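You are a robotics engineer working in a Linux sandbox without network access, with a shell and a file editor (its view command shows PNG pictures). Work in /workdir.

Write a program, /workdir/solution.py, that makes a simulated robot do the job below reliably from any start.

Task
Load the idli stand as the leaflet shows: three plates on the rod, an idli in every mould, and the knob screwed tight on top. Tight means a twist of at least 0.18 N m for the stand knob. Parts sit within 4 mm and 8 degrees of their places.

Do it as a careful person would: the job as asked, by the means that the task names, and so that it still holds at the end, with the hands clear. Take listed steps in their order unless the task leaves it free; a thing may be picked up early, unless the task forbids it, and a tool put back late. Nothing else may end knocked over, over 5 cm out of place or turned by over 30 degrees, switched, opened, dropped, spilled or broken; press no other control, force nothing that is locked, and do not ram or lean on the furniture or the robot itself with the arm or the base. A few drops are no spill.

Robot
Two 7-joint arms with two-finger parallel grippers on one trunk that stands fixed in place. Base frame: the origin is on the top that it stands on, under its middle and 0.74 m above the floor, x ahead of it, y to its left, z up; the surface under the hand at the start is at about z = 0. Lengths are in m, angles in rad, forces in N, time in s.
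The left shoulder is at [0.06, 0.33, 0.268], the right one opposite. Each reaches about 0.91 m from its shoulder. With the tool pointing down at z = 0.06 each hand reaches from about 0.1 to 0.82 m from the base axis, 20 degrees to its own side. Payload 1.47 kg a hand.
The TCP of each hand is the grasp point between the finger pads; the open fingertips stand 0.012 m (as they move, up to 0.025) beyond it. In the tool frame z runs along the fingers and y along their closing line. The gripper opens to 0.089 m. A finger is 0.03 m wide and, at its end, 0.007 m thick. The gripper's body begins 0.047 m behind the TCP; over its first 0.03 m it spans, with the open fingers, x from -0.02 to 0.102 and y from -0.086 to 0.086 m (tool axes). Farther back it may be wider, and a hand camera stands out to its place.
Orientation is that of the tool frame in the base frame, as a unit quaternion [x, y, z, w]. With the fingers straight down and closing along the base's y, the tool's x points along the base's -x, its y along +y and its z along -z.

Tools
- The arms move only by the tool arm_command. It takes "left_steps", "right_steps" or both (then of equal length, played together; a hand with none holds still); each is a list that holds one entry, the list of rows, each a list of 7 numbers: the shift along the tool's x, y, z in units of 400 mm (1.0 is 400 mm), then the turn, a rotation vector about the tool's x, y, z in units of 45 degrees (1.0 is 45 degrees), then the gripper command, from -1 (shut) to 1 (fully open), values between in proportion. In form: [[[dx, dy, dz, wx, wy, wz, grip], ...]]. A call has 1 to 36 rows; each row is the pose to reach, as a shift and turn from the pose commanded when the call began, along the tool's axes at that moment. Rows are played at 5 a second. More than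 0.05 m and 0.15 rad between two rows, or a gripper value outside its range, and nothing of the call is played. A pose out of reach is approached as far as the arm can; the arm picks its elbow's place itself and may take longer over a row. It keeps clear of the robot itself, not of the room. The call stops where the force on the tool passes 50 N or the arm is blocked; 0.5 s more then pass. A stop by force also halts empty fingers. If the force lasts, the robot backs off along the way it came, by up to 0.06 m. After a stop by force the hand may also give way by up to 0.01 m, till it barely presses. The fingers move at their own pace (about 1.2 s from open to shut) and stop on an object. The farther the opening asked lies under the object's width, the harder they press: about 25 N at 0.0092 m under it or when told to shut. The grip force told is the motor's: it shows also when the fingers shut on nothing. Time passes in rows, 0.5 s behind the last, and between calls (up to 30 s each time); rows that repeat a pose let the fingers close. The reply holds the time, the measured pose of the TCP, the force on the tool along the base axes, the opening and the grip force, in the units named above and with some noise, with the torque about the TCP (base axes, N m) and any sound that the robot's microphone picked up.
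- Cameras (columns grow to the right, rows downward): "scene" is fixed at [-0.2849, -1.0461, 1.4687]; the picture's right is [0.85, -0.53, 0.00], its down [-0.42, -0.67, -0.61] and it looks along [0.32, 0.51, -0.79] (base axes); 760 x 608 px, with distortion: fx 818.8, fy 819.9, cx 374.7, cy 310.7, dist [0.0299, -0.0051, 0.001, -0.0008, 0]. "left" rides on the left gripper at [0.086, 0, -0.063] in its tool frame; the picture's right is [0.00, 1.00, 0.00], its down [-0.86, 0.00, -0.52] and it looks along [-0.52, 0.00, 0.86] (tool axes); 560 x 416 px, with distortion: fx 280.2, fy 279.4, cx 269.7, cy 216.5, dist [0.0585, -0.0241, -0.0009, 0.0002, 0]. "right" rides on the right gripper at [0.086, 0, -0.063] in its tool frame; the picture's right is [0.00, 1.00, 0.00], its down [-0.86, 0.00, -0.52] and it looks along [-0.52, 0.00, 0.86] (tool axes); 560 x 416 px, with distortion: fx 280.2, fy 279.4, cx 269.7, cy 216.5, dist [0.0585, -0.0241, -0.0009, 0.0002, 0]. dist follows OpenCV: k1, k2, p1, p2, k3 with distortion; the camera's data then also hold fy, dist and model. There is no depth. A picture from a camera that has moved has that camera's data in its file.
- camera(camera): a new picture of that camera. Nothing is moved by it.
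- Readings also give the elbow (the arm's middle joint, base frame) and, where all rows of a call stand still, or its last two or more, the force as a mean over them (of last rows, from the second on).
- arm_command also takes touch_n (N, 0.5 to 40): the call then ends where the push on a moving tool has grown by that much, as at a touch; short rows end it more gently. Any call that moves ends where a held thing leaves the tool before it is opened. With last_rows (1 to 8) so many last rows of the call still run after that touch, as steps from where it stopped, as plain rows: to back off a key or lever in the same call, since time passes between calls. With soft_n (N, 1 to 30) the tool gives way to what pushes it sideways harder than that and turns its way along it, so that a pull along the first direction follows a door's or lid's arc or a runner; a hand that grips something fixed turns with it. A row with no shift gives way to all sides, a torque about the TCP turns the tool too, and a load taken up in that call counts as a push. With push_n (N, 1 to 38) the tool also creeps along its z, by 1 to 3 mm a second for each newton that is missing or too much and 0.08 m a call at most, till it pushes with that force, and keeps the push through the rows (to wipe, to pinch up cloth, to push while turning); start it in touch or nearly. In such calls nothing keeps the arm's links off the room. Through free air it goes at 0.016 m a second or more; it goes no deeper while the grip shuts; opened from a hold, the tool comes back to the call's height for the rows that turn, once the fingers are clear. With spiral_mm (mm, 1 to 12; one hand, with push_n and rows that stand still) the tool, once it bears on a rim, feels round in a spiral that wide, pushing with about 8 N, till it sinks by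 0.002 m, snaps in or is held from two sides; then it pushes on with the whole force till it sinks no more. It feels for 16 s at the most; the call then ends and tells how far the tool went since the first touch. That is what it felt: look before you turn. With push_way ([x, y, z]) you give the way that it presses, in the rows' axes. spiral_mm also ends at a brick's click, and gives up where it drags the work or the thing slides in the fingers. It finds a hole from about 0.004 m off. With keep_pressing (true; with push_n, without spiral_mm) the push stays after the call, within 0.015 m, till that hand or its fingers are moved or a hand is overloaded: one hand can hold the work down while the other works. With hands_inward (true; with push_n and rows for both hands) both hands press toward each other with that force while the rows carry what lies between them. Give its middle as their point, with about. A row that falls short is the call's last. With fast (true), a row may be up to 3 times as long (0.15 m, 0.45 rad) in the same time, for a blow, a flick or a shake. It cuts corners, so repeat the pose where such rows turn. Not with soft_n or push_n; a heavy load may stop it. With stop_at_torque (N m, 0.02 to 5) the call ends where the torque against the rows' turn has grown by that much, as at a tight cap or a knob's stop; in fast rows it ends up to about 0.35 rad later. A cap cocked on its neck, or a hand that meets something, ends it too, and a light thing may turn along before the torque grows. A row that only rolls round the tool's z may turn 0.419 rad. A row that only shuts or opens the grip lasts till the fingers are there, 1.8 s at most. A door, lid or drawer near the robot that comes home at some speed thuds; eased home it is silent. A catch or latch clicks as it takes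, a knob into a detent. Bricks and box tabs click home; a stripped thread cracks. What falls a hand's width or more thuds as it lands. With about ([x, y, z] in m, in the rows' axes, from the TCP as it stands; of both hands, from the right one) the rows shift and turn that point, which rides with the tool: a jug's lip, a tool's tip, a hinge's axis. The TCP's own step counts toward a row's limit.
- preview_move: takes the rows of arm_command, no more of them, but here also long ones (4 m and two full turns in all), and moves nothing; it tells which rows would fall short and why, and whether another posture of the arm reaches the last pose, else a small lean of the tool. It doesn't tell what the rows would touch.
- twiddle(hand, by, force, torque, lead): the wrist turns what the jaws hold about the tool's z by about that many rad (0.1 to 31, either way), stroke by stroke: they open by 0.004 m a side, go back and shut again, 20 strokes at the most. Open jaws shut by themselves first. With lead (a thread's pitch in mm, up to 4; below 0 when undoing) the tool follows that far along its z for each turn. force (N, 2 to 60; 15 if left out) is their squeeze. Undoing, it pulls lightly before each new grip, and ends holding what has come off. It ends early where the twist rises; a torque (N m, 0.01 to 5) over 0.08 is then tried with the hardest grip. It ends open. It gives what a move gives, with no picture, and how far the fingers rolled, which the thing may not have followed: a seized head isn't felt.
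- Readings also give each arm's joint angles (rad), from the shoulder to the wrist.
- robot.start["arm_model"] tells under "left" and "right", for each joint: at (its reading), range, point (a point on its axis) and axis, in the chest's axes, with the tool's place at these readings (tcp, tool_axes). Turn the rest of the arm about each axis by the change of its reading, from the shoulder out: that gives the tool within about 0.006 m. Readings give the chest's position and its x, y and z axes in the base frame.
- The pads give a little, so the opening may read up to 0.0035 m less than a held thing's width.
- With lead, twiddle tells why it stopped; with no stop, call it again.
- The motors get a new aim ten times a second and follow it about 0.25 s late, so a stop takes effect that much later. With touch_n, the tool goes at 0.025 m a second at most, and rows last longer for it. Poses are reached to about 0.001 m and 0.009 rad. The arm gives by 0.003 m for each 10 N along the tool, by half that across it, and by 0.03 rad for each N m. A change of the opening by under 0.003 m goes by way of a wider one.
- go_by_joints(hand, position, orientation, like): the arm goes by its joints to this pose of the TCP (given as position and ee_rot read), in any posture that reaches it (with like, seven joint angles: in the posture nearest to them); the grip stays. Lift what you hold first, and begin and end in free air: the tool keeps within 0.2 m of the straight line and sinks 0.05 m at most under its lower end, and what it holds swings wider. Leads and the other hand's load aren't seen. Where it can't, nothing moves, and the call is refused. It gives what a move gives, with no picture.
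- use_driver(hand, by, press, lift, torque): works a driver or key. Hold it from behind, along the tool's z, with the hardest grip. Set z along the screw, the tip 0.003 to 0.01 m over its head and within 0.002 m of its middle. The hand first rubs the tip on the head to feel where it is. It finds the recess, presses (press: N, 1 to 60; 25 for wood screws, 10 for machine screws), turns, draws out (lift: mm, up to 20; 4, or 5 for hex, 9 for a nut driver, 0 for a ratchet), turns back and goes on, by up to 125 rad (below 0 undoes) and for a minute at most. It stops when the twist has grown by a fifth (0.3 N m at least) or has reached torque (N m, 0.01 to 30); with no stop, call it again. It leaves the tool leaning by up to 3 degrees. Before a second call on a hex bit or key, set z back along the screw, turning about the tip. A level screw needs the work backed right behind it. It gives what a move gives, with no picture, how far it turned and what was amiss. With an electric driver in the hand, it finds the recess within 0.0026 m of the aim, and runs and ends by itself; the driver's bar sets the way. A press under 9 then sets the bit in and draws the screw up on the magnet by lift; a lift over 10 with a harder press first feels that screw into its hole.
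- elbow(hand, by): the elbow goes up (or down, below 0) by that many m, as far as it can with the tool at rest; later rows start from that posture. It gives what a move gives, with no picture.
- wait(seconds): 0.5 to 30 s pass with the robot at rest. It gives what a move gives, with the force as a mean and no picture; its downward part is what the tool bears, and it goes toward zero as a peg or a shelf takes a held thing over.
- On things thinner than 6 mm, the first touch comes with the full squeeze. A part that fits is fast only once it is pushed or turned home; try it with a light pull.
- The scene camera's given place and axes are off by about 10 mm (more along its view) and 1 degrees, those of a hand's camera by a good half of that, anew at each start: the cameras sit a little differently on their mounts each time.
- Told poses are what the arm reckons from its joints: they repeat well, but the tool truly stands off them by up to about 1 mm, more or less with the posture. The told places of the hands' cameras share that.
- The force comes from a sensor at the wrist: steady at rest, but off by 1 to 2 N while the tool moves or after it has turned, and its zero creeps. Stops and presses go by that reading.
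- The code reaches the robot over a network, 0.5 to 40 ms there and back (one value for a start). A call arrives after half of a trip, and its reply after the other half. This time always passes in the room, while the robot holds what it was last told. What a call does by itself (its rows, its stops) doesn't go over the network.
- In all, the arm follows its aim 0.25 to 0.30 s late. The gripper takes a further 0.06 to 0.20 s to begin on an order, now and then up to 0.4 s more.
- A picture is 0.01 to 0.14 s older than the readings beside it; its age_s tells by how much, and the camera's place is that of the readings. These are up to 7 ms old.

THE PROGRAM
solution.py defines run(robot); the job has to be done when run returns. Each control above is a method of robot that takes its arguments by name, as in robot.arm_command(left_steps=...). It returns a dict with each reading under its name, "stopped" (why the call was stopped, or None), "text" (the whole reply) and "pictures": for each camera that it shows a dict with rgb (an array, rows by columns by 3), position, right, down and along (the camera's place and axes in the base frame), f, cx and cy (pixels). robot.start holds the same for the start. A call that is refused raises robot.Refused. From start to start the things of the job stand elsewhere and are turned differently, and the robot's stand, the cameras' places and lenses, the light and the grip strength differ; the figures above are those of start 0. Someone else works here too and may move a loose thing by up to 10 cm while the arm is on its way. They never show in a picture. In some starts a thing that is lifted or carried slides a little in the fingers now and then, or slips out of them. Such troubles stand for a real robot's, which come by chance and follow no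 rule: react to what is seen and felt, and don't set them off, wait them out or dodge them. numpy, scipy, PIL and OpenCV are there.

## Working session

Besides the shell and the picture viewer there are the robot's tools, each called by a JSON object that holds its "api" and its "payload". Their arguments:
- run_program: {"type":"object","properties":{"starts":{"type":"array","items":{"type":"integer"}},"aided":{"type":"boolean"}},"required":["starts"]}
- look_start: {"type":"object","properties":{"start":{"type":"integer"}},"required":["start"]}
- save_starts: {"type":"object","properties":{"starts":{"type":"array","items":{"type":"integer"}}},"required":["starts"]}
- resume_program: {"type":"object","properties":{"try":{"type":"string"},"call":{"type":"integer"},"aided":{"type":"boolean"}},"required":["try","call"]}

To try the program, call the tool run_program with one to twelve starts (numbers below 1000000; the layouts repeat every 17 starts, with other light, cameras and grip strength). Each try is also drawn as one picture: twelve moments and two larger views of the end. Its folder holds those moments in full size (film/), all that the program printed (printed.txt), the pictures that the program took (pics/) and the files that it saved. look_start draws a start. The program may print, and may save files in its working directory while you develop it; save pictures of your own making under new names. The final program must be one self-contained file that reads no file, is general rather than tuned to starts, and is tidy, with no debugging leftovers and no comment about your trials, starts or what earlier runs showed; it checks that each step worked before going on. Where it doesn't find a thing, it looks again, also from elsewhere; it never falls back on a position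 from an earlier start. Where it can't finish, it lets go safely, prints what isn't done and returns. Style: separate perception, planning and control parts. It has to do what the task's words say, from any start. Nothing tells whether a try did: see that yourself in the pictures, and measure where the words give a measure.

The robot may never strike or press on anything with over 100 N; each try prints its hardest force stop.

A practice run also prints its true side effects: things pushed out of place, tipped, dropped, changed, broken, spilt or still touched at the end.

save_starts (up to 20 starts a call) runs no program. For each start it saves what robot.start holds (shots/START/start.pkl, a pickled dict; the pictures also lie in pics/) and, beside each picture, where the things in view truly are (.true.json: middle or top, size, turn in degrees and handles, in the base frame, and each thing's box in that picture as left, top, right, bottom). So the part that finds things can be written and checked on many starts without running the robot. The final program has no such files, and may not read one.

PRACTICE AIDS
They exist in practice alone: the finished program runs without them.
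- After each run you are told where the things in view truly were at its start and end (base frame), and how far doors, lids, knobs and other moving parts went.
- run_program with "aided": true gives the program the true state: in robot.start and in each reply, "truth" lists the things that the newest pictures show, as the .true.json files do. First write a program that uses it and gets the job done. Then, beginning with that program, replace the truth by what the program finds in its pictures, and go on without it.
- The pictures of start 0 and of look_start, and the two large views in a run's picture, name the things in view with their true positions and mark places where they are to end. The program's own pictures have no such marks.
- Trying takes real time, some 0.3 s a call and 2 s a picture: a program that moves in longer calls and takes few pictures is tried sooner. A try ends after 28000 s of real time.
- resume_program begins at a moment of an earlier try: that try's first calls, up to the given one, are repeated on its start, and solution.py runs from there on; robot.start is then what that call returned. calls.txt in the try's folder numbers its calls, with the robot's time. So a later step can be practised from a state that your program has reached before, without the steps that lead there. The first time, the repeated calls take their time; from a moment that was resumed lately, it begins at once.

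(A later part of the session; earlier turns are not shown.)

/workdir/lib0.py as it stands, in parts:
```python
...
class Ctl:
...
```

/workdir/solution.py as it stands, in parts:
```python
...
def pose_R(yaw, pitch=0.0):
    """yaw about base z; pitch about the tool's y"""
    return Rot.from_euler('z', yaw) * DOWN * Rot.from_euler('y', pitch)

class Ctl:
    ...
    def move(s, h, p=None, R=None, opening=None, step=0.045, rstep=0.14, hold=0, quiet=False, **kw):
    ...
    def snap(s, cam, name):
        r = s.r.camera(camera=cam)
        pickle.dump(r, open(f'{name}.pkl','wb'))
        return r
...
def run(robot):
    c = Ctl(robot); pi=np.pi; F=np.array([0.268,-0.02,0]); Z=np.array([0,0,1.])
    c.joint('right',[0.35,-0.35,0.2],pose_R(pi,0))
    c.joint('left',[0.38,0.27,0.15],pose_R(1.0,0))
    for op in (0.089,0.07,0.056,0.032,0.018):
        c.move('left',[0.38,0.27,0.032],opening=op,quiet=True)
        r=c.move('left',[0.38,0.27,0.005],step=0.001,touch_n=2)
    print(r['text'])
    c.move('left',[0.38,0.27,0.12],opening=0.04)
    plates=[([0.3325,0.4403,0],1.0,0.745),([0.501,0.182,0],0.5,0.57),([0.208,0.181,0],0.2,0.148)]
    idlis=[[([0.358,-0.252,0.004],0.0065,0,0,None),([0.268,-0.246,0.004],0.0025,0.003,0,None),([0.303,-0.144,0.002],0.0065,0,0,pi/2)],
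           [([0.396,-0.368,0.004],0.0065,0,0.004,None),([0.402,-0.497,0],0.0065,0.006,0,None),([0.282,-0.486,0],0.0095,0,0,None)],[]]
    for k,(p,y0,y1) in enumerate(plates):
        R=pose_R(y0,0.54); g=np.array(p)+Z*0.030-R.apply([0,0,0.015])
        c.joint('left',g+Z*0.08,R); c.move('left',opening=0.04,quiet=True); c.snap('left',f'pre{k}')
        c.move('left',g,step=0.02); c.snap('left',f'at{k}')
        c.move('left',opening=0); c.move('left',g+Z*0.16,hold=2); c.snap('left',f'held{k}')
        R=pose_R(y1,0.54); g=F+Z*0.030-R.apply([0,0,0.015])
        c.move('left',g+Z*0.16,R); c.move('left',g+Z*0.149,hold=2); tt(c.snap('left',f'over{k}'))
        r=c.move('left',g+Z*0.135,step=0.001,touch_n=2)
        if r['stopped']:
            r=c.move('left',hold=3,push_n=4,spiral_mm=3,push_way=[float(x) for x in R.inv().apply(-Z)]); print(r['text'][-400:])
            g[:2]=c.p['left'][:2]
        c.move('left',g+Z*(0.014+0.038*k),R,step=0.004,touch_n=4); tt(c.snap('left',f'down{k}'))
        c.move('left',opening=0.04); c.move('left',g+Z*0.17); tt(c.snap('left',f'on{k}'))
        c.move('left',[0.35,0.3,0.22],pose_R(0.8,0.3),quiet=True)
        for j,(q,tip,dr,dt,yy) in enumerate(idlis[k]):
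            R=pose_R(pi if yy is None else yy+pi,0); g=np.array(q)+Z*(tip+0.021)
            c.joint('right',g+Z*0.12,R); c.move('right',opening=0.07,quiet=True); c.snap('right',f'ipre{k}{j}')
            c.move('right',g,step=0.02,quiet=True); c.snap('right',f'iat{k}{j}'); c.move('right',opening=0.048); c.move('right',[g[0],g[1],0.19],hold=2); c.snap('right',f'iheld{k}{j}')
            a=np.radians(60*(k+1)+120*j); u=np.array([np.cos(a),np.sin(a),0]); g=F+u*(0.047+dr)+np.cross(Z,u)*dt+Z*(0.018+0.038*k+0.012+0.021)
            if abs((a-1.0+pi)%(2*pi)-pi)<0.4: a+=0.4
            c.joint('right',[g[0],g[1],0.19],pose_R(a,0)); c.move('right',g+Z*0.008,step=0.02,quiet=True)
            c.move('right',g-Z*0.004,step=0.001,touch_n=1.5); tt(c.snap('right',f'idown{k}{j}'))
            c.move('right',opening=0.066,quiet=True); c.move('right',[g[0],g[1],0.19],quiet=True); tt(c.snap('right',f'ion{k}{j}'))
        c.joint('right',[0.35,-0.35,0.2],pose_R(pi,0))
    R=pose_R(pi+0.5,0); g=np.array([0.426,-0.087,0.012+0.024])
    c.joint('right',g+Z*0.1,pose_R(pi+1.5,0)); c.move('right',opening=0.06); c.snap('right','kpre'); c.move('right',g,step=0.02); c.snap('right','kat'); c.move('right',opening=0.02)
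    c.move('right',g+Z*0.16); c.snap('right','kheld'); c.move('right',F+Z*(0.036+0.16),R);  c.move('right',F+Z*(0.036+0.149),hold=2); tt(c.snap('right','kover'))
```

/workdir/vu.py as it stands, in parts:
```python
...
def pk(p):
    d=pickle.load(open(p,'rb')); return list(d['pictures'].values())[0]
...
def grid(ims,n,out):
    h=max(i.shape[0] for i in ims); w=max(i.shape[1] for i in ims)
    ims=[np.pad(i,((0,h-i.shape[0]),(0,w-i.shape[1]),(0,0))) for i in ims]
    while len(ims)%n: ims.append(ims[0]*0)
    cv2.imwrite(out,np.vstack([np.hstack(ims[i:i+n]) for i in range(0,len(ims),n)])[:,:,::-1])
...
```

View /workdir/v/b.png

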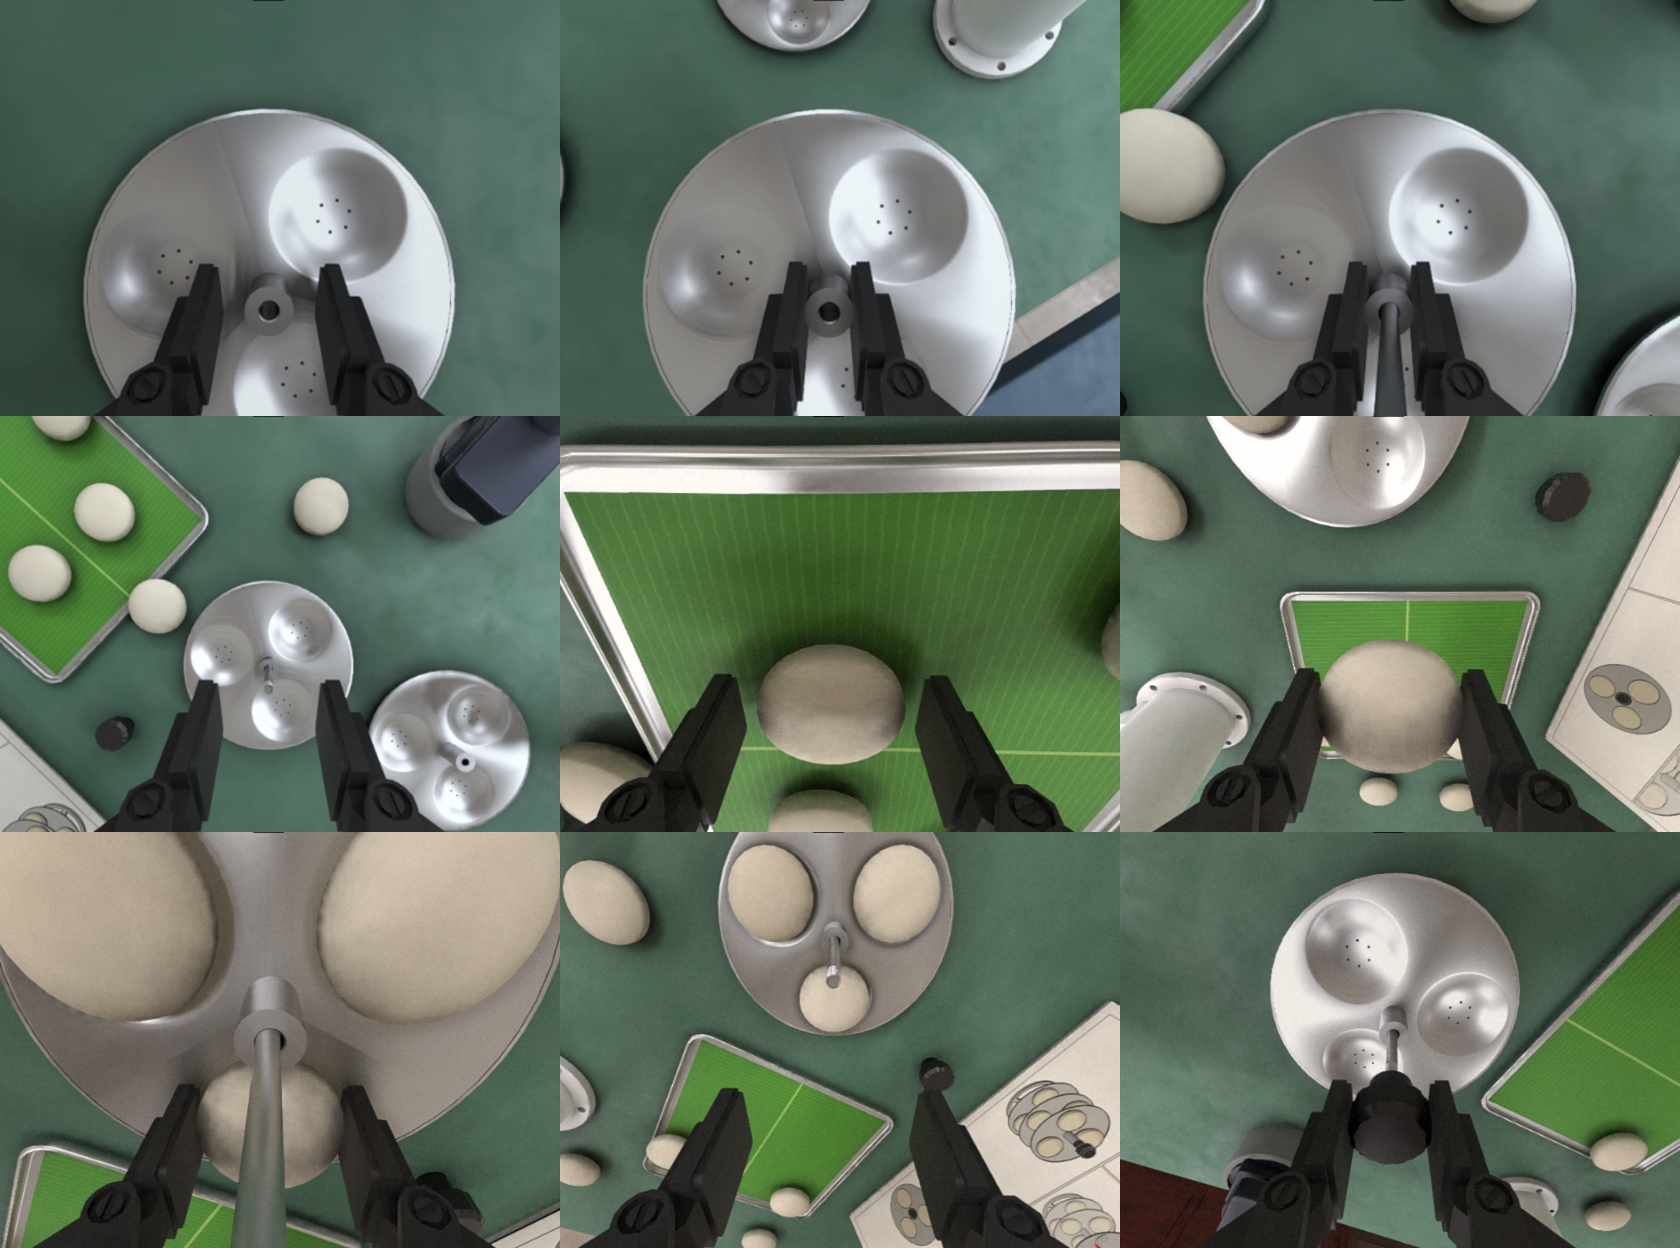

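```bash
cd /workdir
python3 - <<'E'
s=open('solution.py').read()
a=s.index("    for op in (0.089,0.07"); b=s.index("    c.move('left',[0.38,0.27,0.12]")
s=s[:a]+s[b:]
s=s.replace("c.snap('left',f'pre{k}')","t=c.snap('left',f'pre{k}')['truth']; q=min([x['centre'] for x in t if x['name']=='idli plate'],key=lambda x:np.hypot(x[0]-p[0],x[1]-p[1])); print('PLATE',p,q); g[:2]+=np.array(q[:2])-p[:2]; c.move('left',g+Z*0.08)")
s=s.replace("0.0095,0,0,None)],[]]","0.0095,0,0,None)],[([0.222,-0.345,0.004],-0.35,0,0,-0.09),([0.112,-0.091,0],0.0065,0,0,None),([0.121,-0.448,0],-0.5,0,0,-1.09)]]")
s=s.replace("g=np.array(q)+Z*(tip+0.021)\n","g=np.array(q)+Z*(tip+0.021); pit=0\n            if tip<0: pit=tip; R=pose_R(yy+pi,pit); g=np.array(q)+Z*0.0125-R.apply([0,0,0.018])\n")
s=s.replace("            if abs((a-1.0+pi)","            if pit: a+=pi; g=g-Z*0.021+Z*0.011-pose_R(a,pit).apply([0,0,0.018])\n            if abs((a-1.0+pi)").replace("pose_R(a,0)); c.move('right',g+Z*0.008","pose_R(a,pit)); c.move('right',g+Z*0.008")
open('solution.py','w').write(s)
E
```

```text
(no output)
```

{"api": "run_program", "payload": {"starts": [0], "aided": true}}

```text
start 0: the program ran to its end; ended at 288 s after 210 calls; force stops 0; side effects: idli knob is still touched; picture: runs/005_start0/film.png
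truly, at the start (base frame, m): idli stand foot middle [0.268, -0.02, 0.072], turned -90.0 degrees; idli plate middle [0.208, 0.181, 0.019], turned -87.0 degrees; frozen idli middle [0.303, -0.144, 0.015], turned -125.0 degrees; frozen idli middle [0.222, -0.345, 0.017], turned -17.0 degrees; frozen idli middle [0.121, -0.448, 0.013], turned -23.0 degrees; idli plate middle [0.501, 0.182, 0.019], turned -34.0 degrees; frozen idli middle [0.402, -0.497, 0.013], turned -97.0 degrees; frozen idli middle [0.282, -0.486, 0.013], turned 162.0 degrees; idli plate middle [0.332, 0.44, 0.019], turned 45.0 degrees; frozen idli middle [0.268, -0.246, 0.017], turned 95.0 degrees; frozen idli middle [0.358, -0.252, 0.017], turned -118.0 degrees; frozen idli middle [0.396, -0.368, 0.017], turned -90.0 degrees; stand knob middle [0.426, -0.087, 0.015], turned -158.0 degrees; steel tray middle [0.318, -0.29, 0.005], turned -90.0 degrees; idli stand leaflet middle [0.603, -0.165, 0.133], turned -92.0 degrees
truly, at the end (base frame, m): idli stand foot middle [0.273, -0.019, 0.072], turned -91.0 degrees; idli plate middle [0.273, -0.019, 0.115], turned -98.0 degrees; frozen idli middle [0.296, -0.061, 0.036], turned -95.0 degrees; frozen idli middle [0.222, -0.019, 0.114], turned 171.0 degrees; frozen idli middle [0.295, 0.02, 0.114], turned 100.0 degrees; idli plate middle [0.273, -0.019, 0.077], turned -31.0 degrees; frozen idli middle [0.247, -0.062, 0.075], turned -40.0 degrees; frozen idli middle [0.292, -0.061, 0.112], turned -133.0 degrees; idli plate middle [0.272, -0.019, 0.039], turned 30.0 degrees; frozen idli middle [0.224, -0.019, 0.036], turned 96.0 degrees; stand knob middle [0.268, -0.02, 0.164], turned 145.0 degrees; steel tray middle [0.318, -0.29, 0.005], turned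 -90.0 degrees; idli stand leaflet middle [0.603, -0.165, 0.133], turned -92.0 degrees
9, 0.077], -31.0, 0), (' idli', [0.247, -0.062, 0.075], -40.0, 5), (' idli', [0.292, -0.061, 0.112], -133.0, 3), (' idli', [0.319, -0.02, 0.074], -19.0, 1), ('plate', [0.272, -0.019, 0.039], 30.0, 0), (' idli', [0.224, -0.019, 0.036], 96.0, 3), (' idli', [0.296, 0.021, 0.036], 145.0, 2), (' idli', [0.249, 0.021, 0.074], -150.0, 3)]
right J t 275.9 err [-0.5 -0.6 -0.1] like [-0.07 -0.61 -0.    2.67  0.    1.08 -0.07] got [-0.063, -0.609, -0.009, 2.667, -0.003, 1.084, -0.072] None
right J t 278.6 err [ 0.4 -1.  -0.3] like [ 0.59  0.03  0.    2.3   0.    0.82 -0.91] got [0.492, 0.026, 0.093, 2.295, -0.007, 0.82, -0.908] None
right t 280.4 pos [0.4255, -0.0875, 0.1357] err [-0.5 -0.5 -0.3] rot [-0.08 -0.08 -0.16] F [-0.4, -0.9, -0.6] M [0.19, 0.0, 0.0] op 0.0602 0.1 q [0.494, 0.024, 0.093, 2.297, -0.007, 0.82, -0.906] None []
right t 282.0 pos [0.4255, -0.087, 0.0359] err [-0.5  0.  -0.1] rot [-0.16  0.01 -0.16] F [-0.4, -0.9, -0.2] M [0.19, 0.0, 0.01] op 0.0602 0.0 q [0.578, 0.25, 0.009, 2.361, -0.009, 0.532, -0.902] None []
right t 283.4 pos [0.4255, -0.0869, 0.0358] err [-0.5  0.1 -0.2] rot [-0.16  0.01 -0.16] F [-0.4, -0.8, -0.6] M [0.17, -0.01, 0.01] op 0.0317 24.5 q [0.578, 0.25, 0.009, 2.363, -0.009, 0.531, -0.902] None []
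right t 284.8 pos [0.4257, -0.0869, 0.1964] err [-0.3  0.1  0.4] rot [-0.08 -0.08 -0.16] F [-0.4, -0.3, -0.4] M [0.09, 0.01, 0.0] op 0.0317 25.0 q [0.56, -0.065, 0.026, 2.208, -0.002, 0.998, -0.909] None []
right t 287.2 pos [0.2676, -0.0202, 0.1958] err [-0.4 -0.2 -0.2] rot [ 0.3   0.2  -0.05] F [0.5, -0.2, 0.3] M [0.05, 0.1, -0.01] op 0.0317 25.2 q [0.637, -0.305, 0.323, 2.435, 0.119, 0.998, 0.38] None []
right t 288.4 pos [0.2679, -0.0202, 0.1847] err [-0.1 -0.2 -0.3] rot [-0.08 -0.14  0.06] F [-0.4, -0.3, 0.4] M [0.06, -0.02, -0.01] op 0.0317 24.4 q [0.635, -0.288, 0.332, 2.45, 0.108, 0.965, 0.391] None []
   TRUTH [(' foot', [0.273, -0.019, 0.072], -91.0, 0), ('plate', [0.273, -0.019, 0.115], -98.0, 0), (' idli', [0.296, -0.061, 0.036], -95.0, 3), (' idli', [0.222, -0.019, 0.114], 171.0, 11), (' idli', [0.295, 0.02, 0.114], 100.0, 12), ('plate', [0.273, -0.019, 0.077], -31.0, 0), (' idli', [0.247, -0.062, 0.075], -40.0, 5), (' idli', [0.292, -0.061, 0.112], -133.0, 3), (' idli', [0.319, -0.02, 0.074], -19.0, 1), ('plate', [0.272, -0.019, 0.039], 30.0, 0), (' idli', [0.224, -0.019, 0.036], 96.0, 3), (' idli', [0.296, 0.021, 0.036], 145.0, 2), (' idli', [0.249, 0.021, 0.074], -150.0, 3), (' knob', [0.268, -0.02, 0.164], 145.0, 0)]
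```

```bash
cd /workdir; python3 - <<'E'
import re,ast
prev=set()
for l in open('runs/005_start0/printed.txt'):
    if 'TRUTH' in l:
        t={(a,tuple(b),c,d) for a,b,c,d in ast.literal_eval(l.split('TRUTH')[1].strip())}
        n=sorted(x for x in t-prev if x[0]!=' idli' or x[1][2]>max(y[1][2] for y in t if y[0]=='plate' and y[1][2]<0.12)-0.01)
        if T>100: print('   ',n)
        prev=t
    else:
        m=re.search(r't ([\d.]+) ',l)
        if m: T=float(m[1])
        if T>100 and('stopped' in l or 'REFUS' in l or 'PLATE' in l or 'spiral' in l or (T>215 and T<275 and ' J t' in l)): print(re.sub(r' (q|M|rot) \[[^]]*\]','',l)[:170].strip())
E
python3 -c "
from vu import *
R='runs/005_start0/'
grid([pk(f)['rgb'] for f in [R+n+'.pkl' for n in 'iheld20 idown20 ion20 iheld22 idown22 kover'.split()] if os.path.exists(f)],3,'v/b.png')
"
```

```text
    [('plate', (0.269, -0.02, 0.168), -30.0, 0)]
left t 113.5 pos [0.275, -0.0156, 0.101] err [0.5 0.2 6.1] F [-0.3, 0.5, 0.2] op 0.0176 24.8 stopped in row 21 (left hand): the force on the tool changed by as much as wa
    [(' foot', (0.269, -0.02, 0.072), -90.0, 0), ('plate', (0.269, -0.019, 0.077), -30.0, 0)]
    []
right t 133.0 pos [0.2411, 0.0189, 0.0918] err [0.1 0.2 6.8] F [-0.2, 0.1, 0.2] op 0.056 14.6 stopped in row 8 (right hand): the force on the tool changed by as much as w
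    [(' idli', (0.241, 0.019, 0.077), -150.0, 0), ('plate', (0.269, -0.019, 0.077), -30.0, 1)]
    [(' idli', (0.242, 0.02, 0.074), -150.0, 6)]
right t 151.2 pos [0.242, -0.0659, 0.091] err [ 0.5 -0.   6. ] F [-0.1, 0.0, 0.3] op 0.0557 16.4 stopped in row 8 (right hand): the force on the tool changed by as much a
    [(' idli', (0.242, -0.066, 0.076), -37.0, 0), (' idli', (0.242, 0.019, 0.076), -149.0, 4), ('plate', (0.269, -0.02, 0.077), -30.0, 2)]
    [(' idli', (0.242, -0.065, 0.074), -38.0, 7), (' idli', (0.242, 0.019, 0.075), -149.0, 4), ('plate', (0.268, -0.019, 0.077), -30.0, 2)]
right t 169.6 pos [0.3152, -0.0192, 0.0919] err [0.2 0.8 6.9] F [0.2, 0.5, 0.3] op 0.056 16.7 stopped in row 9 (right hand): the force on the tool changed by as much as w
    [(' idli', (0.242, 0.019, 0.075), -149.0, 6), (' idli', (0.243, -0.065, 0.075), -38.0, 8), (' idli', (0.315, -0.019, 0.074), -18.0, 0), ('plate', (0.269, -0.019, 0.077), -30.0, 0)]
    [(' idli', (0.242, 0.02, 0.075), -150.0, 6), (' idli', (0.315, -0.02, 0.074), -18.0, 2)]
PLATE [0.208, 0.181, 0] [0.208, 0.181, 0.019]
    [('plate', (0.268, -0.02, 0.168), -90.0, 0)]
left t 190.1 pos [0.2757, -0.019, 0.1841] err [ 0.1 -0.1  6.2] F [0.0, 0.8, -1.2] op 0.0176 24.7 stopped in row 10 (left hand): the force on the tool changed by as much a
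left t 213.9 pos [0.2796, -0.0177, 0.1377] err [ 0.4 -0.4  4.8] F [0.2, 0.0, 0.2] op 0.0173 24.8 stopped in row 2 (left hand): the force on the tool changed by as much as
    [(' foot', (0.273, -0.019, 0.072), -91.0, 0), ('plate', (0.272, -0.019, 0.039), 30.0, 0), ('plate', (0.273, -0.019, 0.077), -31.0, 0), ('plate', (0.273, -0.019, 0.115), -99.0, 0)]
    []
right J t 219.7 err [-0.2 -0.1 -0.3] like [-0.09 -0.71  0.    2.83 -0.    1.37 -0.  ] got [-0.091, -0.714, 0.003, 2.834, -0.002, 1.367, -0.003] None
right J t 229.1 err [-0.7  0.6  0.4] like [ 1.09 -0.46  0.19  2.64 -0.33  0.87 -1.68] got [1.075, -0.469, 0.202, 2.648, -0.318, 0.866, -1.689] None
right t 233.5 pos [0.2151, -0.02, 0.1316] err [ 0.3 -0.   1.7] F [-0.1, 0.4, 0.3] op 0.0557 14.8 stopped in row 13 (right hand): the force on the tool changed by as much
    [(' idli', (0.221, -0.02, 0.115), 168.0, 0), ('plate', (0.273, -0.019, 0.115), -99.0, 2)]
    [(' idli', (0.222, -0.018, 0.112), 170.0, 11)]
right J t 240.0 err [-0.3  0.1  0.2] like [ 1.36 -0.74 -0.    2.9   0.    0.98  1.36] got [1.316, -0.742, 0.044, 2.899, 0.035, 0.986, 1.326] None
right J t 250.2 err [ 0.6 -0.2  0. ] like [ 0.86 -0.34 -0.    2.5   0.    0.98 -1.23] got [0.852, -0.344, 0.009, 2.501, 0.002, 0.983, -1.236] None
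right t 253.6 pos [0.2918, -0.0603, 0.13] err [0.3 0.4 7. ] F [0.2, 0.1, 0.4] op 0.056 14.7 stopped in row 8 (right hand): the force on the tool changed by as much as was
    [(' idli', (0.222, -0.018, 0.114), 170.0, 11), (' idli', (0.292, -0.06, 0.115), -133.0, 0), ('plate', (0.273, -0.019, 0.115), -99.0, 0)]
    [(' idli', (0.222, -0.018, 0.113), 171.0, 10), (' idli', (0.291, -0.061, 0.112), -133.0, 5), ('plate', (0.273, -0.019, 0.115), -99.0, 2)]
right J t 258.7 err [-0.1  0.2  0. ] like [-1.09 -0.63  0.    2.82 -0.    1.46 -0.  ] got [-1.1, -0.639, 0.007, 2.82, 0.003, 1.457, -0.007] None
right J t 267.8 err [-0.1  0.4  0. ] like [ 1.01  0.31 -0.    1.73 -0.02  1.6  -0.04] got [1.004, 0.316, -0.003, 1.73, -0.019, 1.599, -0.042] None
right t 271.6 pos [0.2959, 0.0276, 0.1334] err [ 0.1 -0.6  4.6] F [0.2, -0.4, 0.4] op 0.056 17.7 stopped in row 11 (right hand): the force on the tool changed by as much
    [(' idli', (0.222, -0.018, 0.113), 170.0, 12), (' idli', (0.291, -0.061, 0.114), -133.0, 3), (' idli', (0.292, 0.02, 0.118), 100.0, 0)]
    [(' idli', (0.222, -0.019, 0.114), 171.0, 11), (' idli', (0.292, -0.061, 0.112), -133.0, 3), (' idli', (0.295, 0.02, 0.114), 100.0, 12), ('plate', (0.273, -0.019, 0.115), -98.0, 0)]
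    [(' knob', (0.268, -0.02, 0.164), 145.0, 0)]
```

View /workdir/v/b.png

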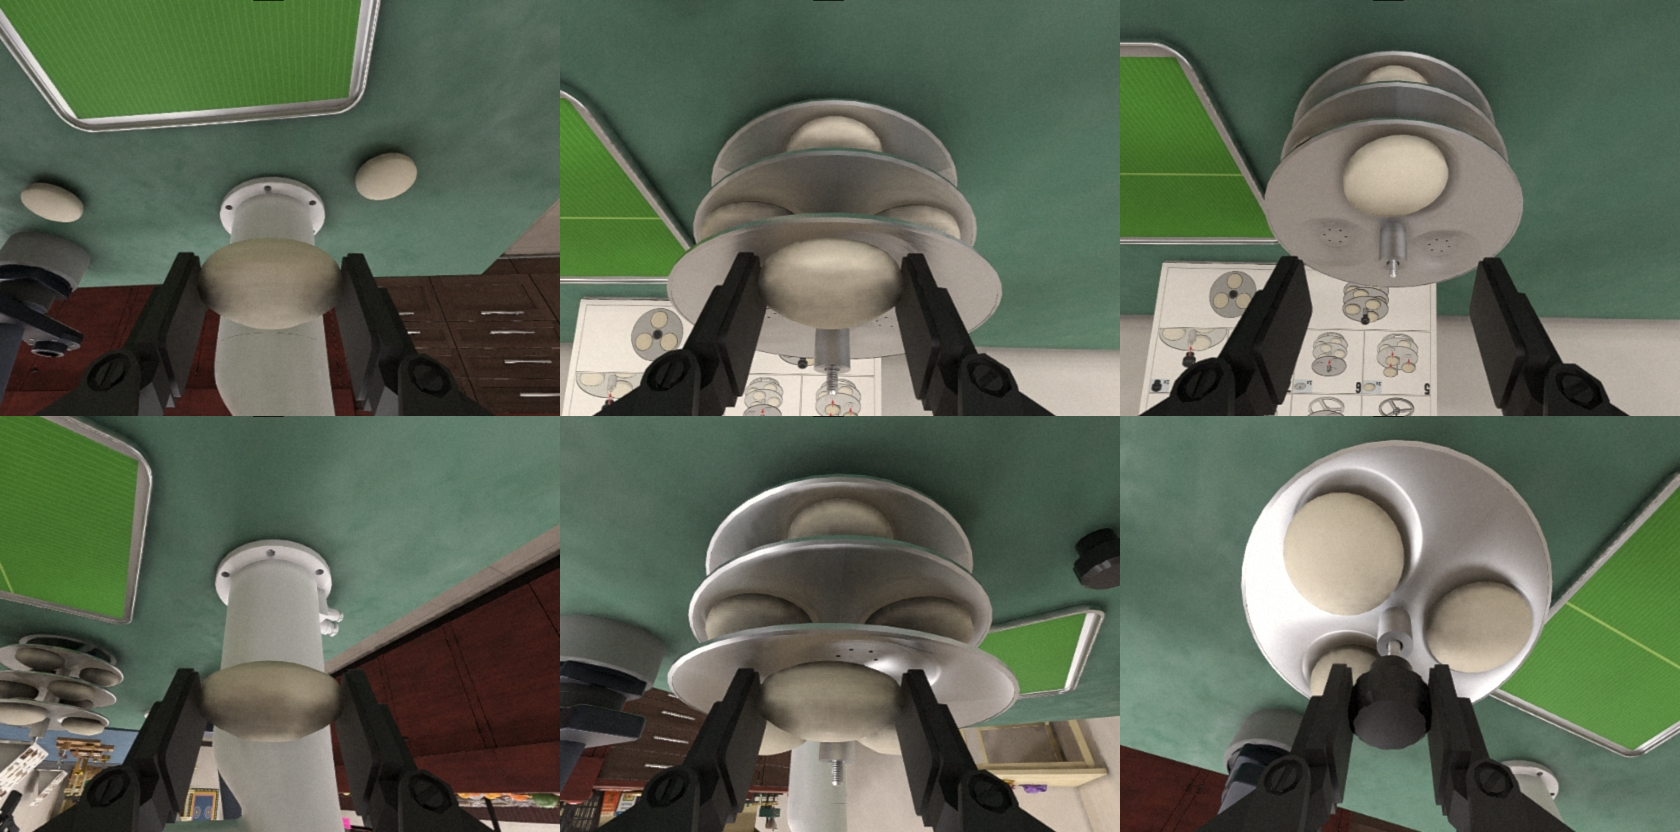

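```bash
cd /workdir
cat kin.py lib0.py > solution.py; cat >> solution.py <<'E'

def tt(r):
    print('   TRUTH',[(x['name'][-5:],x['centre'],x['yaw'],x['tilt']) for x in r['truth'] if np.hypot(x['centre'][0]-0.268,x['centre'][1]+0.02)<0.02])
def tail(r): print('   >>',[l for l in r['text'].split('\n') if not l.startswith(('left','chest','right_j','right_e'))])
def run(robot):
    c = Ctl(robot); pi=np.pi; Z=np.array([0,0,1.]); c.g['right']=0.02/0.089*2-1
    g=np.array([0.273,-0.019,0.185]); c.move('right',g,hold=2)
    r=c.move('right',g-Z*0.02,step=0.001,touch_n=2); tt(c.snap('right','k0'))
    for i in range(3):
        r=robot.twiddle(hand='right',by=31,force=20,torque=0.22,lead=1.0); tail(r); tt(c.snap('right',f'k{i+1}'))
E
```

```text
(no output)
```

{"api": "resume_program", "payload": {"try": "005_start0", "call": 209, "aided": true}}

```text
start 0: the program ran to its end; ended at 488 s after 9 calls; force stops 0; side effects: none; picture: runs/006_start0/film.png
truly, at the start (base frame, m): idli stand foot middle [0.268, -0.02, 0.072], turned -90.0 degrees; idli plate middle [0.208, 0.181, 0.019], turned -87.0 degrees; frozen idli middle [0.303, -0.144, 0.015], turned -125.0 degrees; frozen idli middle [0.222, -0.345, 0.017], turned -17.0 degrees; frozen idli middle [0.121, -0.448, 0.013], turned -23.0 degrees; idli plate middle [0.501, 0.182, 0.019], turned -34.0 degrees; frozen idli middle [0.402, -0.497, 0.013], turned -97.0 degrees; frozen idli middle [0.282, -0.486, 0.013], turned 162.0 degrees; idli plate middle [0.332, 0.44, 0.019], turned 45.0 degrees; frozen idli middle [0.268, -0.246, 0.017], turned 95.0 degrees; frozen idli middle [0.358, -0.252, 0.017], turned -118.0 degrees; frozen idli middle [0.396, -0.368, 0.017], turned -90.0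 degrees; stand knob middle [0.426, -0.087, 0.015], turned -158.0 degrees; steel tray middle [0.318, -0.29, 0.005], turned -90.0 degrees; idli stand leaflet middle [0.603, -0.165, 0.133], turned -92.0 degrees
truly, at the end (base frame, m): idli stand foot middle [0.273, -0.018, 0.072], turned 129.0 degrees; idli plate middle [0.272, -0.018, 0.115], turned 122.0 degrees; frozen idli middle [0.227, -0.001, 0.036], turned 125.0 degrees; frozen idli middle [0.312, 0.01, 0.112], turned 29.0 degrees; frozen idli middle [0.276, -0.064, 0.112], turned -43.0 degrees; idli plate middle [0.273, -0.018, 0.077], turned -171.0 degrees; frozen idli middle [0.231, 0.002, 0.112], turned 88.0 degrees; frozen idli middle [0.236, -0.047, 0.074], turned -158.0 degrees; idli plate middle [0.273, -0.018, 0.039], turned -110.0 degrees; frozen idli middle [0.31, 0.014, 0.036], turned -44.0 degrees; frozen idli middle [0.28, -0.064, 0.036], turned 6.0 degrees; frozen idli middle [0.317, -0.034, 0.074], turned 70.0 degrees; stand knob middle [0.273, -0.018, 0.149], turned 157.0 degrees; steel tray middle [0.318, -0.29, 0.005], turned -90.0 degrees; idli stand leaflet middle [0.603, -0.165, 0.133], turned -92.0 degrees
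right t 289.5 pos [0.273, -0.019, 0.1849] err [ 0.   0.  -0.1] rot [0. 0. 0.] F [-0.5, -0.4, 0.5] M [0.08, -0.04, -0.01] op 0.0317 24.9 q [0.628, -0.272, 0.328, 2.438, 0.103, 0.963, 0.387] None []
right t 291.9 pos [0.2728, -0.0188, 0.1786] err [-0.2  0.2 13.6] rot [0.11 0.03 0.  ] F [0.1, -0.1, 0.0] M [-0.03, 0.09, 0.0] op 0.0317 24.8 q [0.628, -0.262, 0.332, 2.449, 0.101, 0.944, 0.389] stopped in row 9 (right hand): the force on the tool changed by as much as was asked; the commanded pose now lies on the row's line, as far along as the tool got []
   TRUTH [(' foot', [0.273, -0.019, 0.072], -91.0, 0), ('plate', [0.273, -0.019, 0.115], -98.0, 0), ('plate', [0.273, -0.019, 0.077], -31.0, 0), ('plate', [0.272, -0.019, 0.039], 30.0, 0), (' knob', [0.274, -0.019, 0.158], 145.0, 0)]
   >> ['time_s: 357.6', 'right_position: [0.2727, -0.0185, 0.1763]', 'right_contact_force: [-0.1, -1.3, -4.2]', 'right_mean force: [-0.14, -1.14, -4.24]', 'right_moment: [0.28, 0.04, 0.05]', 'right_opening: 0.0464', 'right_gripper_force: 0.0', 'fingers rolled: 18.675', 'strokes: 7']
   TRUTH [(' foot', [0.273, -0.018, 0.072], -92.0, 0), ('plate', [0.273, -0.019, 0.115], -99.0, 0), ('plate', [0.273, -0.018, 0.077], -33.0, 0), ('plate', [0.272, -0.019, 0.039], 29.0, 0), (' knob', [0.273, -0.018, 0.152], 155.0, 0)]
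   >> ['time_s: 422.9', 'right_position: [0.2728, -0.0181, 0.1748]', 'right_contact_force: [-0.1, -0.8, -4.1]', 'right_mean force: [0.22, -1.15, -4.27]', 'right_moment: [0.2, 0.04, 0.05]', 'right_opening: 0.0477', 'right_gripper_force: 0.0', 'fingers rolled: 15.708', 'strokes: 6']
   TRUTH [(' foot', [0.273, -0.018, 0.072], -94.0, 0), ('plate', [0.274, -0.018, 0.115], -101.0, 0), ('plate', [0.273, -0.018, 0.077], -34.0, 0), ('plate', [0.273, -0.019, 0.039], 27.0, 0), (' knob', [0.273, -0.018, 0.15], -25.0, 0)]
   >> ['time_s: 488.0', 'right_position: [0.2731, -0.0181, 0.174]', 'right_contact_force: [0.1, -0.9, -4.5]', 'right_mean force: [0.09, -1.01, -4.28]', 'right_moment: [0.22, 0.07, 0.06]', 'right_opening: 0.0477', 'right_gripper_force: 0.0', 'fingers rolled: 15.708', 'strokes: 6']
   TRUTH [(' foot', [0.273, -0.018, 0.072], 129.0, 0), ('plate', [0.272, -0.018, 0.115], 122.0, 0), ('plate', [0.273, -0.018, 0.077], -171.0, 0), ('plate', [0.273, -0.018, 0.039], -110.0, 0), (' knob', [0.273, -0.018, 0.149], 157.0, 0)]
```

```bash
cd /workdir; python3 - <<'E'
s=open('solution.py').read()
s=s[:s.index("    for i in range(3):\n        r=robot.twiddle")]+'''
    r=c.move('right',hold=8,push_n=5); tt(r)
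    def roll(a,lead=0,rs=0.4,**kw):
        n=int(np.ceil(abs(a)/rs)); rows=[[0,0,lead*a/2/pi*k/n/0.4,0,0,a*k/n/(pi/4),c.g['right']] for k in range(1,n+1)]
        r=robot.arm_command(right_steps=[rows],**kw); c.p['right']=np.array(r['right_position']); c.R['right']=Rot.from_quat(r['right_ee_rot'])
        if a>0: print('roll',round(a,2),r['time_s'],r['right_position'],r['right_contact_force'],r['right_moment'],r['right_joint angles'][6],r['right_opening'],(r['stopped'] or '')[:70],[(x['centre'][2],x['yaw']) for x in r['truth'] if np.hypot(x['centre'][0]-0.268,x['centre'][1]+0.02)<0.02])
        return r
    def grip(o):
        c.g['right']=o/0.089*2-1; return robot.arm_command(right_steps=[[[0,0,0,0,0,0,c.g['right']]]])
    roll(1.9,0.001,stop_at_torque=0.08)
    for i in range(11):
        grip(0.044); roll(-1.5*pi); r=grip(0.0); print('     ',r['right_contact_force'],r['right_moment'])
        r=roll(1.5*pi,0.001,0.4 if i<5 else 0.14,stop_at_torque=0.08)
        if r['stopped'] and i>=5: break
    c.snap('right','k1')
    r=c.move('right',hold=8,push_n=15,keep_pressing=True); tail(r)
    m0=r['right_moment'][2]
    for i in range(16):
        r=roll(0.04,0,0.02,push_n=15,keep_pressing=True)
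        if abs(r['right_moment'][2]-m0)>0.45: break
    grip(0.05); r=robot.wait(seconds=1); tail(r)
'''
open('solution.py','w').write(s)
E
```

```text
(no output)
```

{"api": "resume_program", "payload": {"try": "005_start0", "call": 209, "aided": true}}

```text
start 0: the program ran to its end; ended at 397 s after 57 calls; force stops 0; side effects: none; picture: runs/007_start0/film.png
truly, at the start (base frame, m): idli stand foot middle [0.268, -0.02, 0.072], turned -90.0 degrees; idli plate middle [0.208, 0.181, 0.019], turned -87.0 degrees; frozen idli middle [0.303, -0.144, 0.015], turned -125.0 degrees; frozen idli middle [0.222, -0.345, 0.017], turned -17.0 degrees; frozen idli middle [0.121, -0.448, 0.013], turned -23.0 degrees; idli plate middle [0.501, 0.182, 0.019], turned -34.0 degrees; frozen idli middle [0.402, -0.497, 0.013], turned -97.0 degrees; frozen idli middle [0.282, -0.486, 0.013], turned 162.0 degrees; idli plate middle [0.332, 0.44, 0.019], turned 45.0 degrees; frozen idli middle [0.268, -0.246, 0.017], turned 95.0 degrees; frozen idli middle [0.358, -0.252, 0.017], turned -118.0 degrees; frozen idli middle [0.396, -0.368, 0.017], turned -90.0 degrees; stand knob middle [0.426, -0.087, 0.015], turned -158.0 degrees; steel tray middle [0.318, -0.29, 0.005], turned -90.0 degrees; idli stand leaflet middle [0.603, -0.165, 0.133], turned -92.0 degrees
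truly, at the end (base frame, m): idli stand foot middle [0.274, -0.017, 0.072], turned -100.0 degrees; idli plate middle [0.275, -0.017, 0.115], turned -108.0 degrees; frozen idli middle [0.29, -0.063, 0.036], turned -105.0 degrees; frozen idli middle [0.225, -0.008, 0.113], turned 161.0 degrees; frozen idli middle [0.303, 0.017, 0.114], turned 90.0 degrees; idli plate middle [0.275, -0.017, 0.077], turned -41.0 degrees; frozen idli middle [0.242, -0.054, 0.074], turned -49.0 degrees; frozen idli middle [0.286, -0.062, 0.112], turned -142.0 degrees; idli plate middle [0.274, -0.017, 0.039], turned 21.0 degrees; frozen idli middle [0.226, -0.009, 0.036], turned 86.0 degrees; stand knob middle [0.274, -0.017, 0.149], turned 96.0 degrees; steel tray middle [0.318, -0.29, 0.005], turned -90.0 degrees; idli stand leaflet middle [0.603, -0.165, 0.133], turned -92.0 degrees
4 382.4 [0.2735, -0.0182, 0.1666] [-1.0, 0.3, 14.2] [-0.51, 0.0, 0.1] 0.843 0.0317  [(0.072, -93.0), (0.115, -100.0), (0.077, -33.0), (0.039, 28.0), (0.149, 118.0)]
roll 0.04 383.3 [0.2736, -0.0182, 0.1665] [-1.3, -0.3, 14.5] [-0.52, -0.12, 0.12] 0.885 0.0317  [(0.072, -93.0), (0.115, -100.0), (0.077, -33.0), (0.039, 28.0), (0.149, 116.0)]
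roll 0.04 384.3 [0.2736, -0.0182, 0.1665] [-0.8, 0.0, 14.8] [-0.51, 0.01, 0.12] 0.923 0.0317  [(0.072, -93.0), (0.115, -100.0), (0.077, -33.0), (0.039, 28.0), (0.149, 114.0)]
roll 0.04 385.5 [0.2737, -0.0182, 0.1665] [-1.3, 0.0, 14.5] [-0.59, -0.1, 0.07] 0.963 0.0314  [(0.072, -93.0), (0.115, -100.0), (0.077, -34.0), (0.039, 28.0), (0.149, 112.0)]
roll 0.04 386.5 [0.2737, -0.018, 0.1664] [-1.5, -0.8, 16.3] [-0.46, 0.02, 0.17] 1.004 0.0314  [(0.072, -93.0), (0.115, -100.0), (0.077, -34.0), (0.039, 28.0), (0.149, 110.0)]
roll 0.04 387.5 [0.2738, -0.0179, 0.1664] [-0.7, 0.7, 14.2] [-0.49, 0.0, 0.15] 1.04 0.0317  [(0.072, -94.0), (0.115, -101.0), (0.077, -34.0), (0.039, 27.0), (0.149, 108.0)]
roll 0.04 388.5 [0.2741, -0.0174, 0.1662] [0.4, 2.4, 13.1] [-0.48, -0.07, 0.15] 1.075 0.0317  [(0.072, -95.0), (0.115, -102.0), (0.077, -35.0), (0.039, 26.0), (0.149, 107.0)]
roll 0.04 389.4 [0.2741, -0.0174, 0.1662] [-0.1, 1.6, 15.5] [-0.46, 0.02, 0.17] 1.112 0.0317  [(0.072, -95.0), (0.115, -102.0), (0.077, -35.0), (0.039, 26.0), (0.149, 105.0)]
roll 0.04 390.4 [0.2741, -0.0175, 0.1661] [-0.4, 0.8, 15.5] [-0.4, -0.05, 0.2] 1.152 0.0317  [(0.072, -96.0), (0.115, -103.0), (0.077, -36.0), (0.039, 25.0), (0.149, 103.0)]
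roll 0.04 391.4 [0.2741, -0.0175, 0.166] [-1.4, -0.4, 16.6] [-0.48, 0.02, 0.18] 1.189 0.0317  [(0.072, -97.0), (0.115, -104.0), (0.077, -37.0), (0.039, 24.0), (0.149, 101.0)]
roll 0.04 392.4 [0.2742, -0.0176, 0.166] [-0.9, 0.8, 14.2] [-0.56, -0.07, 0.2] 1.23 0.0317  [(0.072, -98.0), (0.115, -106.0), (0.077, -39.0), (0.039, 23.0), (0.149, 99.0)]
roll 0.04 393.4 [0.2743, -0.0179, 0.1659] [0.3, 1.8, 13.8] [-0.46, 0.03, 0.12] 1.269 0.0317  [(0.072, -99.0), (0.115, -106.0), (0.077, -40.0), (0.039, 22.0), (0.149, 97.0)]
roll 0.04 394.4 [0.2746, -0.0172, 0.1658] [-0.1, 2.0, 15.2] [-0.48, -0.01, 0.21] 1.311 0.0317  [(0.072, -100.0), (0.115, -108.0), (0.077, -41.0), (0.039, 21.0), (0.149, 96.0)]
   >> ['time_s: 397.1', 'right_position: [0.2735, -0.0192, 0.1613]', 'right_contact_force: [0.2, 1.5, 6.8]', 'right_mean force: [0.21, 1.4, 6.51]', 'right_moment: [-0.37, -0.05, -0.08]', 'right_opening: 0.0506', 'right_gripper_force: 0.0']
```

```bash
cd /workdir; sed -E 's/ q \[[^]]*\]//; s/ rot \[[^]]*\]//' runs/007_start0/printed.txt | cut -c1-260 | sed -n 4,31p
```

```text
right t 294.3 pos [0.2728, -0.0189, 0.1758] err [ 0.  -0.1 -2.8] F [-1.5, -2.0, 4.1] M [-0.08, 0.1, 0.02] op 0.0317 24.8 None []
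   TRUTH [(' foot', [0.273, -0.019, 0.072], -91.0, 0), ('plate', [0.274, -0.019, 0.115], -98.0, 0), ('plate', [0.273, -0.019, 0.077], -31.0, 0), ('plate', [0.273, -0.019, 0.039], 30.0, 0), (' knob', [0.273, -0.019, 0.155], 145.0, 0)]
roll 1.9 295.9 [0.2731, -0.0182, 0.1755] [-2.9, -3.3, 5.8] [0.03, 0.07, 0.03] 2.21 0.0317  [(0.072, -91.0), (0.115, -98.0), (0.077, -31.0), (0.039, 30.0), (0.155, 36.0)]
      [0.1, -2.5, -6.1] [0.38, 0.06, 0.08]
roll 4.71 304.8 [0.2732, -0.0192, 0.1718] [-0.7, 1.7, 5.3] [-0.36, -0.08, -0.06] 2.215 0.0317  [(0.072, -91.0), (0.115, -98.0), (0.077, -32.0), (0.039, 30.0), (0.154, 126.0)]
      [0.5, 0.9, 0.4] [-0.01, 0.08, -0.01]
roll 4.71 313.5 [0.2732, -0.019, 0.1714] [-0.3, 1.7, 5.0] [-0.33, -0.06, -0.08] 2.211 0.0317  [(0.072, -91.0), (0.115, -98.0), (0.077, -32.0), (0.039, 30.0), (0.153, -144.0)]
      [0.3, -0.5, 0.1] [-0.01, 0.0, 0.0]
roll 4.71 322.1 [0.2733, -0.0187, 0.1705] [-0.6, 1.1, 4.9] [-0.31, -0.11, -0.06] 2.211 0.0317  [(0.072, -91.0), (0.115, -98.0), (0.077, -32.0), (0.039, 30.0), (0.152, -53.0)]
      [0.3, 0.0, -0.1] [0.05, 0.02, 0.01]
roll 4.71 330.6 [0.2733, -0.0188, 0.1699] [-0.6, 1.2, 5.3] [-0.29, -0.13, -0.04] 2.213 0.0317  [(0.072, -91.0), (0.115, -98.0), (0.077, -32.0), (0.039, 30.0), (0.152, 36.0)]
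      [-0.1, -0.5, 0.3] [-0.06, -0.05, 0.02]
roll 4.71 338.9 [0.2733, -0.0187, 0.1689] [0.1, 1.8, 5.4] [-0.32, -0.07, -0.07] 2.22 0.0317  [(0.072, -91.0), (0.115, -98.0), (0.077, -32.0), (0.039, 30.0), (0.151, 126.0)]
      [-0.3, -0.1, 0.1] [0.03, -0.05, 0.02]
roll 4.71 351.9 [0.2734, -0.0189, 0.1684] [-0.8, 1.4, 5.2] [-0.28, -0.11, -0.05] 2.217 0.0317  [(0.072, -92.0), (0.115, -99.0), (0.077, -33.0), (0.039, 29.0), (0.15, -144.0)]
      [-0.1, 0.3, 0.5] [-0.02, -0.01, 0.01]
roll 4.71 365.0 [0.2733, -0.0189, 0.1673] [0.1, 1.7, 5.5] [-0.3, -0.03, -0.06] 2.22 0.0317  [(0.072, -92.0), (0.115, -99.0), (0.077, -33.0), (0.039, 29.0), (0.149, -54.0)]
      [0.0, 0.3, 0.2] [-0.01, 0.0, 0.0]
roll 4.71 376.0 [0.2733, -0.0188, 0.1669] [0.1, 1.6, 6.6] [-0.4, -0.09, -0.19] 0.702 0.0317 stopped in row 24 (right hand): the torque grew by the amount asked; t [(0.072, -92.0), (0.115, -99.0), (0.077, -33.0), (0.039, 29.0), (0.149, 126.0)]
right t 378.4 pos [0.2733, -0.0188, 0.1669] err [0. 0. 0.] F [-2.9, -2.5, 15.7] M [-0.43, 0.04, -0.12] op 0.0317 24.7 None []
   >> ['time_s: 378.4', 'right_position: [0.2733, -0.0188, 0.1669]', 'right_contact_force: [-2.9, -2.5, 15.7]', 'right_mean force: [-2.55, -2.11, 14.67]', 'right_still pressing with: 15', 'right_moment: [-0.43, 0.04, -0.12]', 'right_opening: 0.0317', 'right_gr
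roll 0.04 379.4 [0.2736, -0.0182, 0.1667] [-2.0, -0.4, 14.4] [-0.45, -0.07, 0.01] 0.73 0.0317  [(0.072, -93.0), (0.115, -100.0), (0.077, -33.0), (0.039, 28.0), (0.149, 125.0)]
roll 0.04 380.4 [0.2735, -0.0182, 0.1667] [-0.9, 0.1, 14.3] [-0.49, 0.07, 0.07] 0.768 0.0317  [(0.072, -93.0), (0.115, -100.0), (0.077, -33.0), (0.039, 28.0), (0.149, 123.0)]
roll 0.04 381.4 [0.2735, -0.0182, 0.1667] [-1.9, -0.7, 16.5] [-0.5, 0.03, 0.06] 0.808 0.0317  [(0.072, -93.0), (0.115, -100.0), (0.077, -33.0), (0.039, 28.0), (0.149, 120.0)]
roll 0.04 382.4 [0.2735, -0.0182, 0.1666] [-1.0, 0.3, 14.2] [-0.51, 0.0, 0.1] 0.843 0.0317  [(0.072, -93.0), (0.115, -100.0), (0.077, -33.0), (0.039, 28.0), (0.149, 118.0)]
roll 0.04 383.3 [0.2736, -0.0182, 0.1665] [-1.3, -0.3, 14.5] [-0.52, -0.12, 0.12] 0.885 0.0317  [(0.072, -93.0), (0.115, -100.0), (0.077, -33.0), (0.039, 28.0), (0.149, 116.0)]
roll 0.04 384.3 [0.2736, -0.0182, 0.1665] [-0.8, 0.0, 14.8] [-0.51, 0.01, 0.12] 0.923 0.0317  [(0.072, -93.0), (0.115, -100.0), (0.077, -33.0), (0.039, 28.0), (0.149, 114.0)]
roll 0.04 385.5 [0.2737, -0.0182, 0.1665] [-1.3, 0.0, 14.5] [-0.59, -0.1, 0.07] 0.963 0.0314  [(0.072, -93.0), (0.115, -100.0), (0.077, -34.0), (0.039, 28.0), (0.149, 112.0)]
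```

```bash
cd /workdir
python3 - <<'E'
s=open('solution.py').read()
s=s[:s.index("def run(robot)")]+'''
def run(robot):
    c = Ctl(robot); pi=np.pi; Z=np.array([0,0,1.])
    h='right' if robot.start['right_gripper_force']>10 else 'left'; c.g[h]=-1
    g=np.array([0.273,-0.019,0.184]) if h=='right' else c.p[h]+[0.001,0,0]
    for d in ([0.0015,0,0],[-0.0015,0,0],[0,0.003,0],[0,-0.002,0],[0.004,0,0]):
        c.move(h,g+d,hold=1,quiet=True); tt(c.last)
        r=c.move(h,g+d-Z*(0.009 if h=='right' else 0.014),step=0.002,touch_n=6); tt(r)
        c.move(h,g+d,quiet=True)
'''
open('solution.py','w').write(s)
E
grep -E ' 18[5-9]\.| 190' runs/005_start0/calls.txt
```

```text
143 185.5 s arm_command
144 187.5 s arm_command
145 187.6 s camera
146 190.1 s arm_command
```

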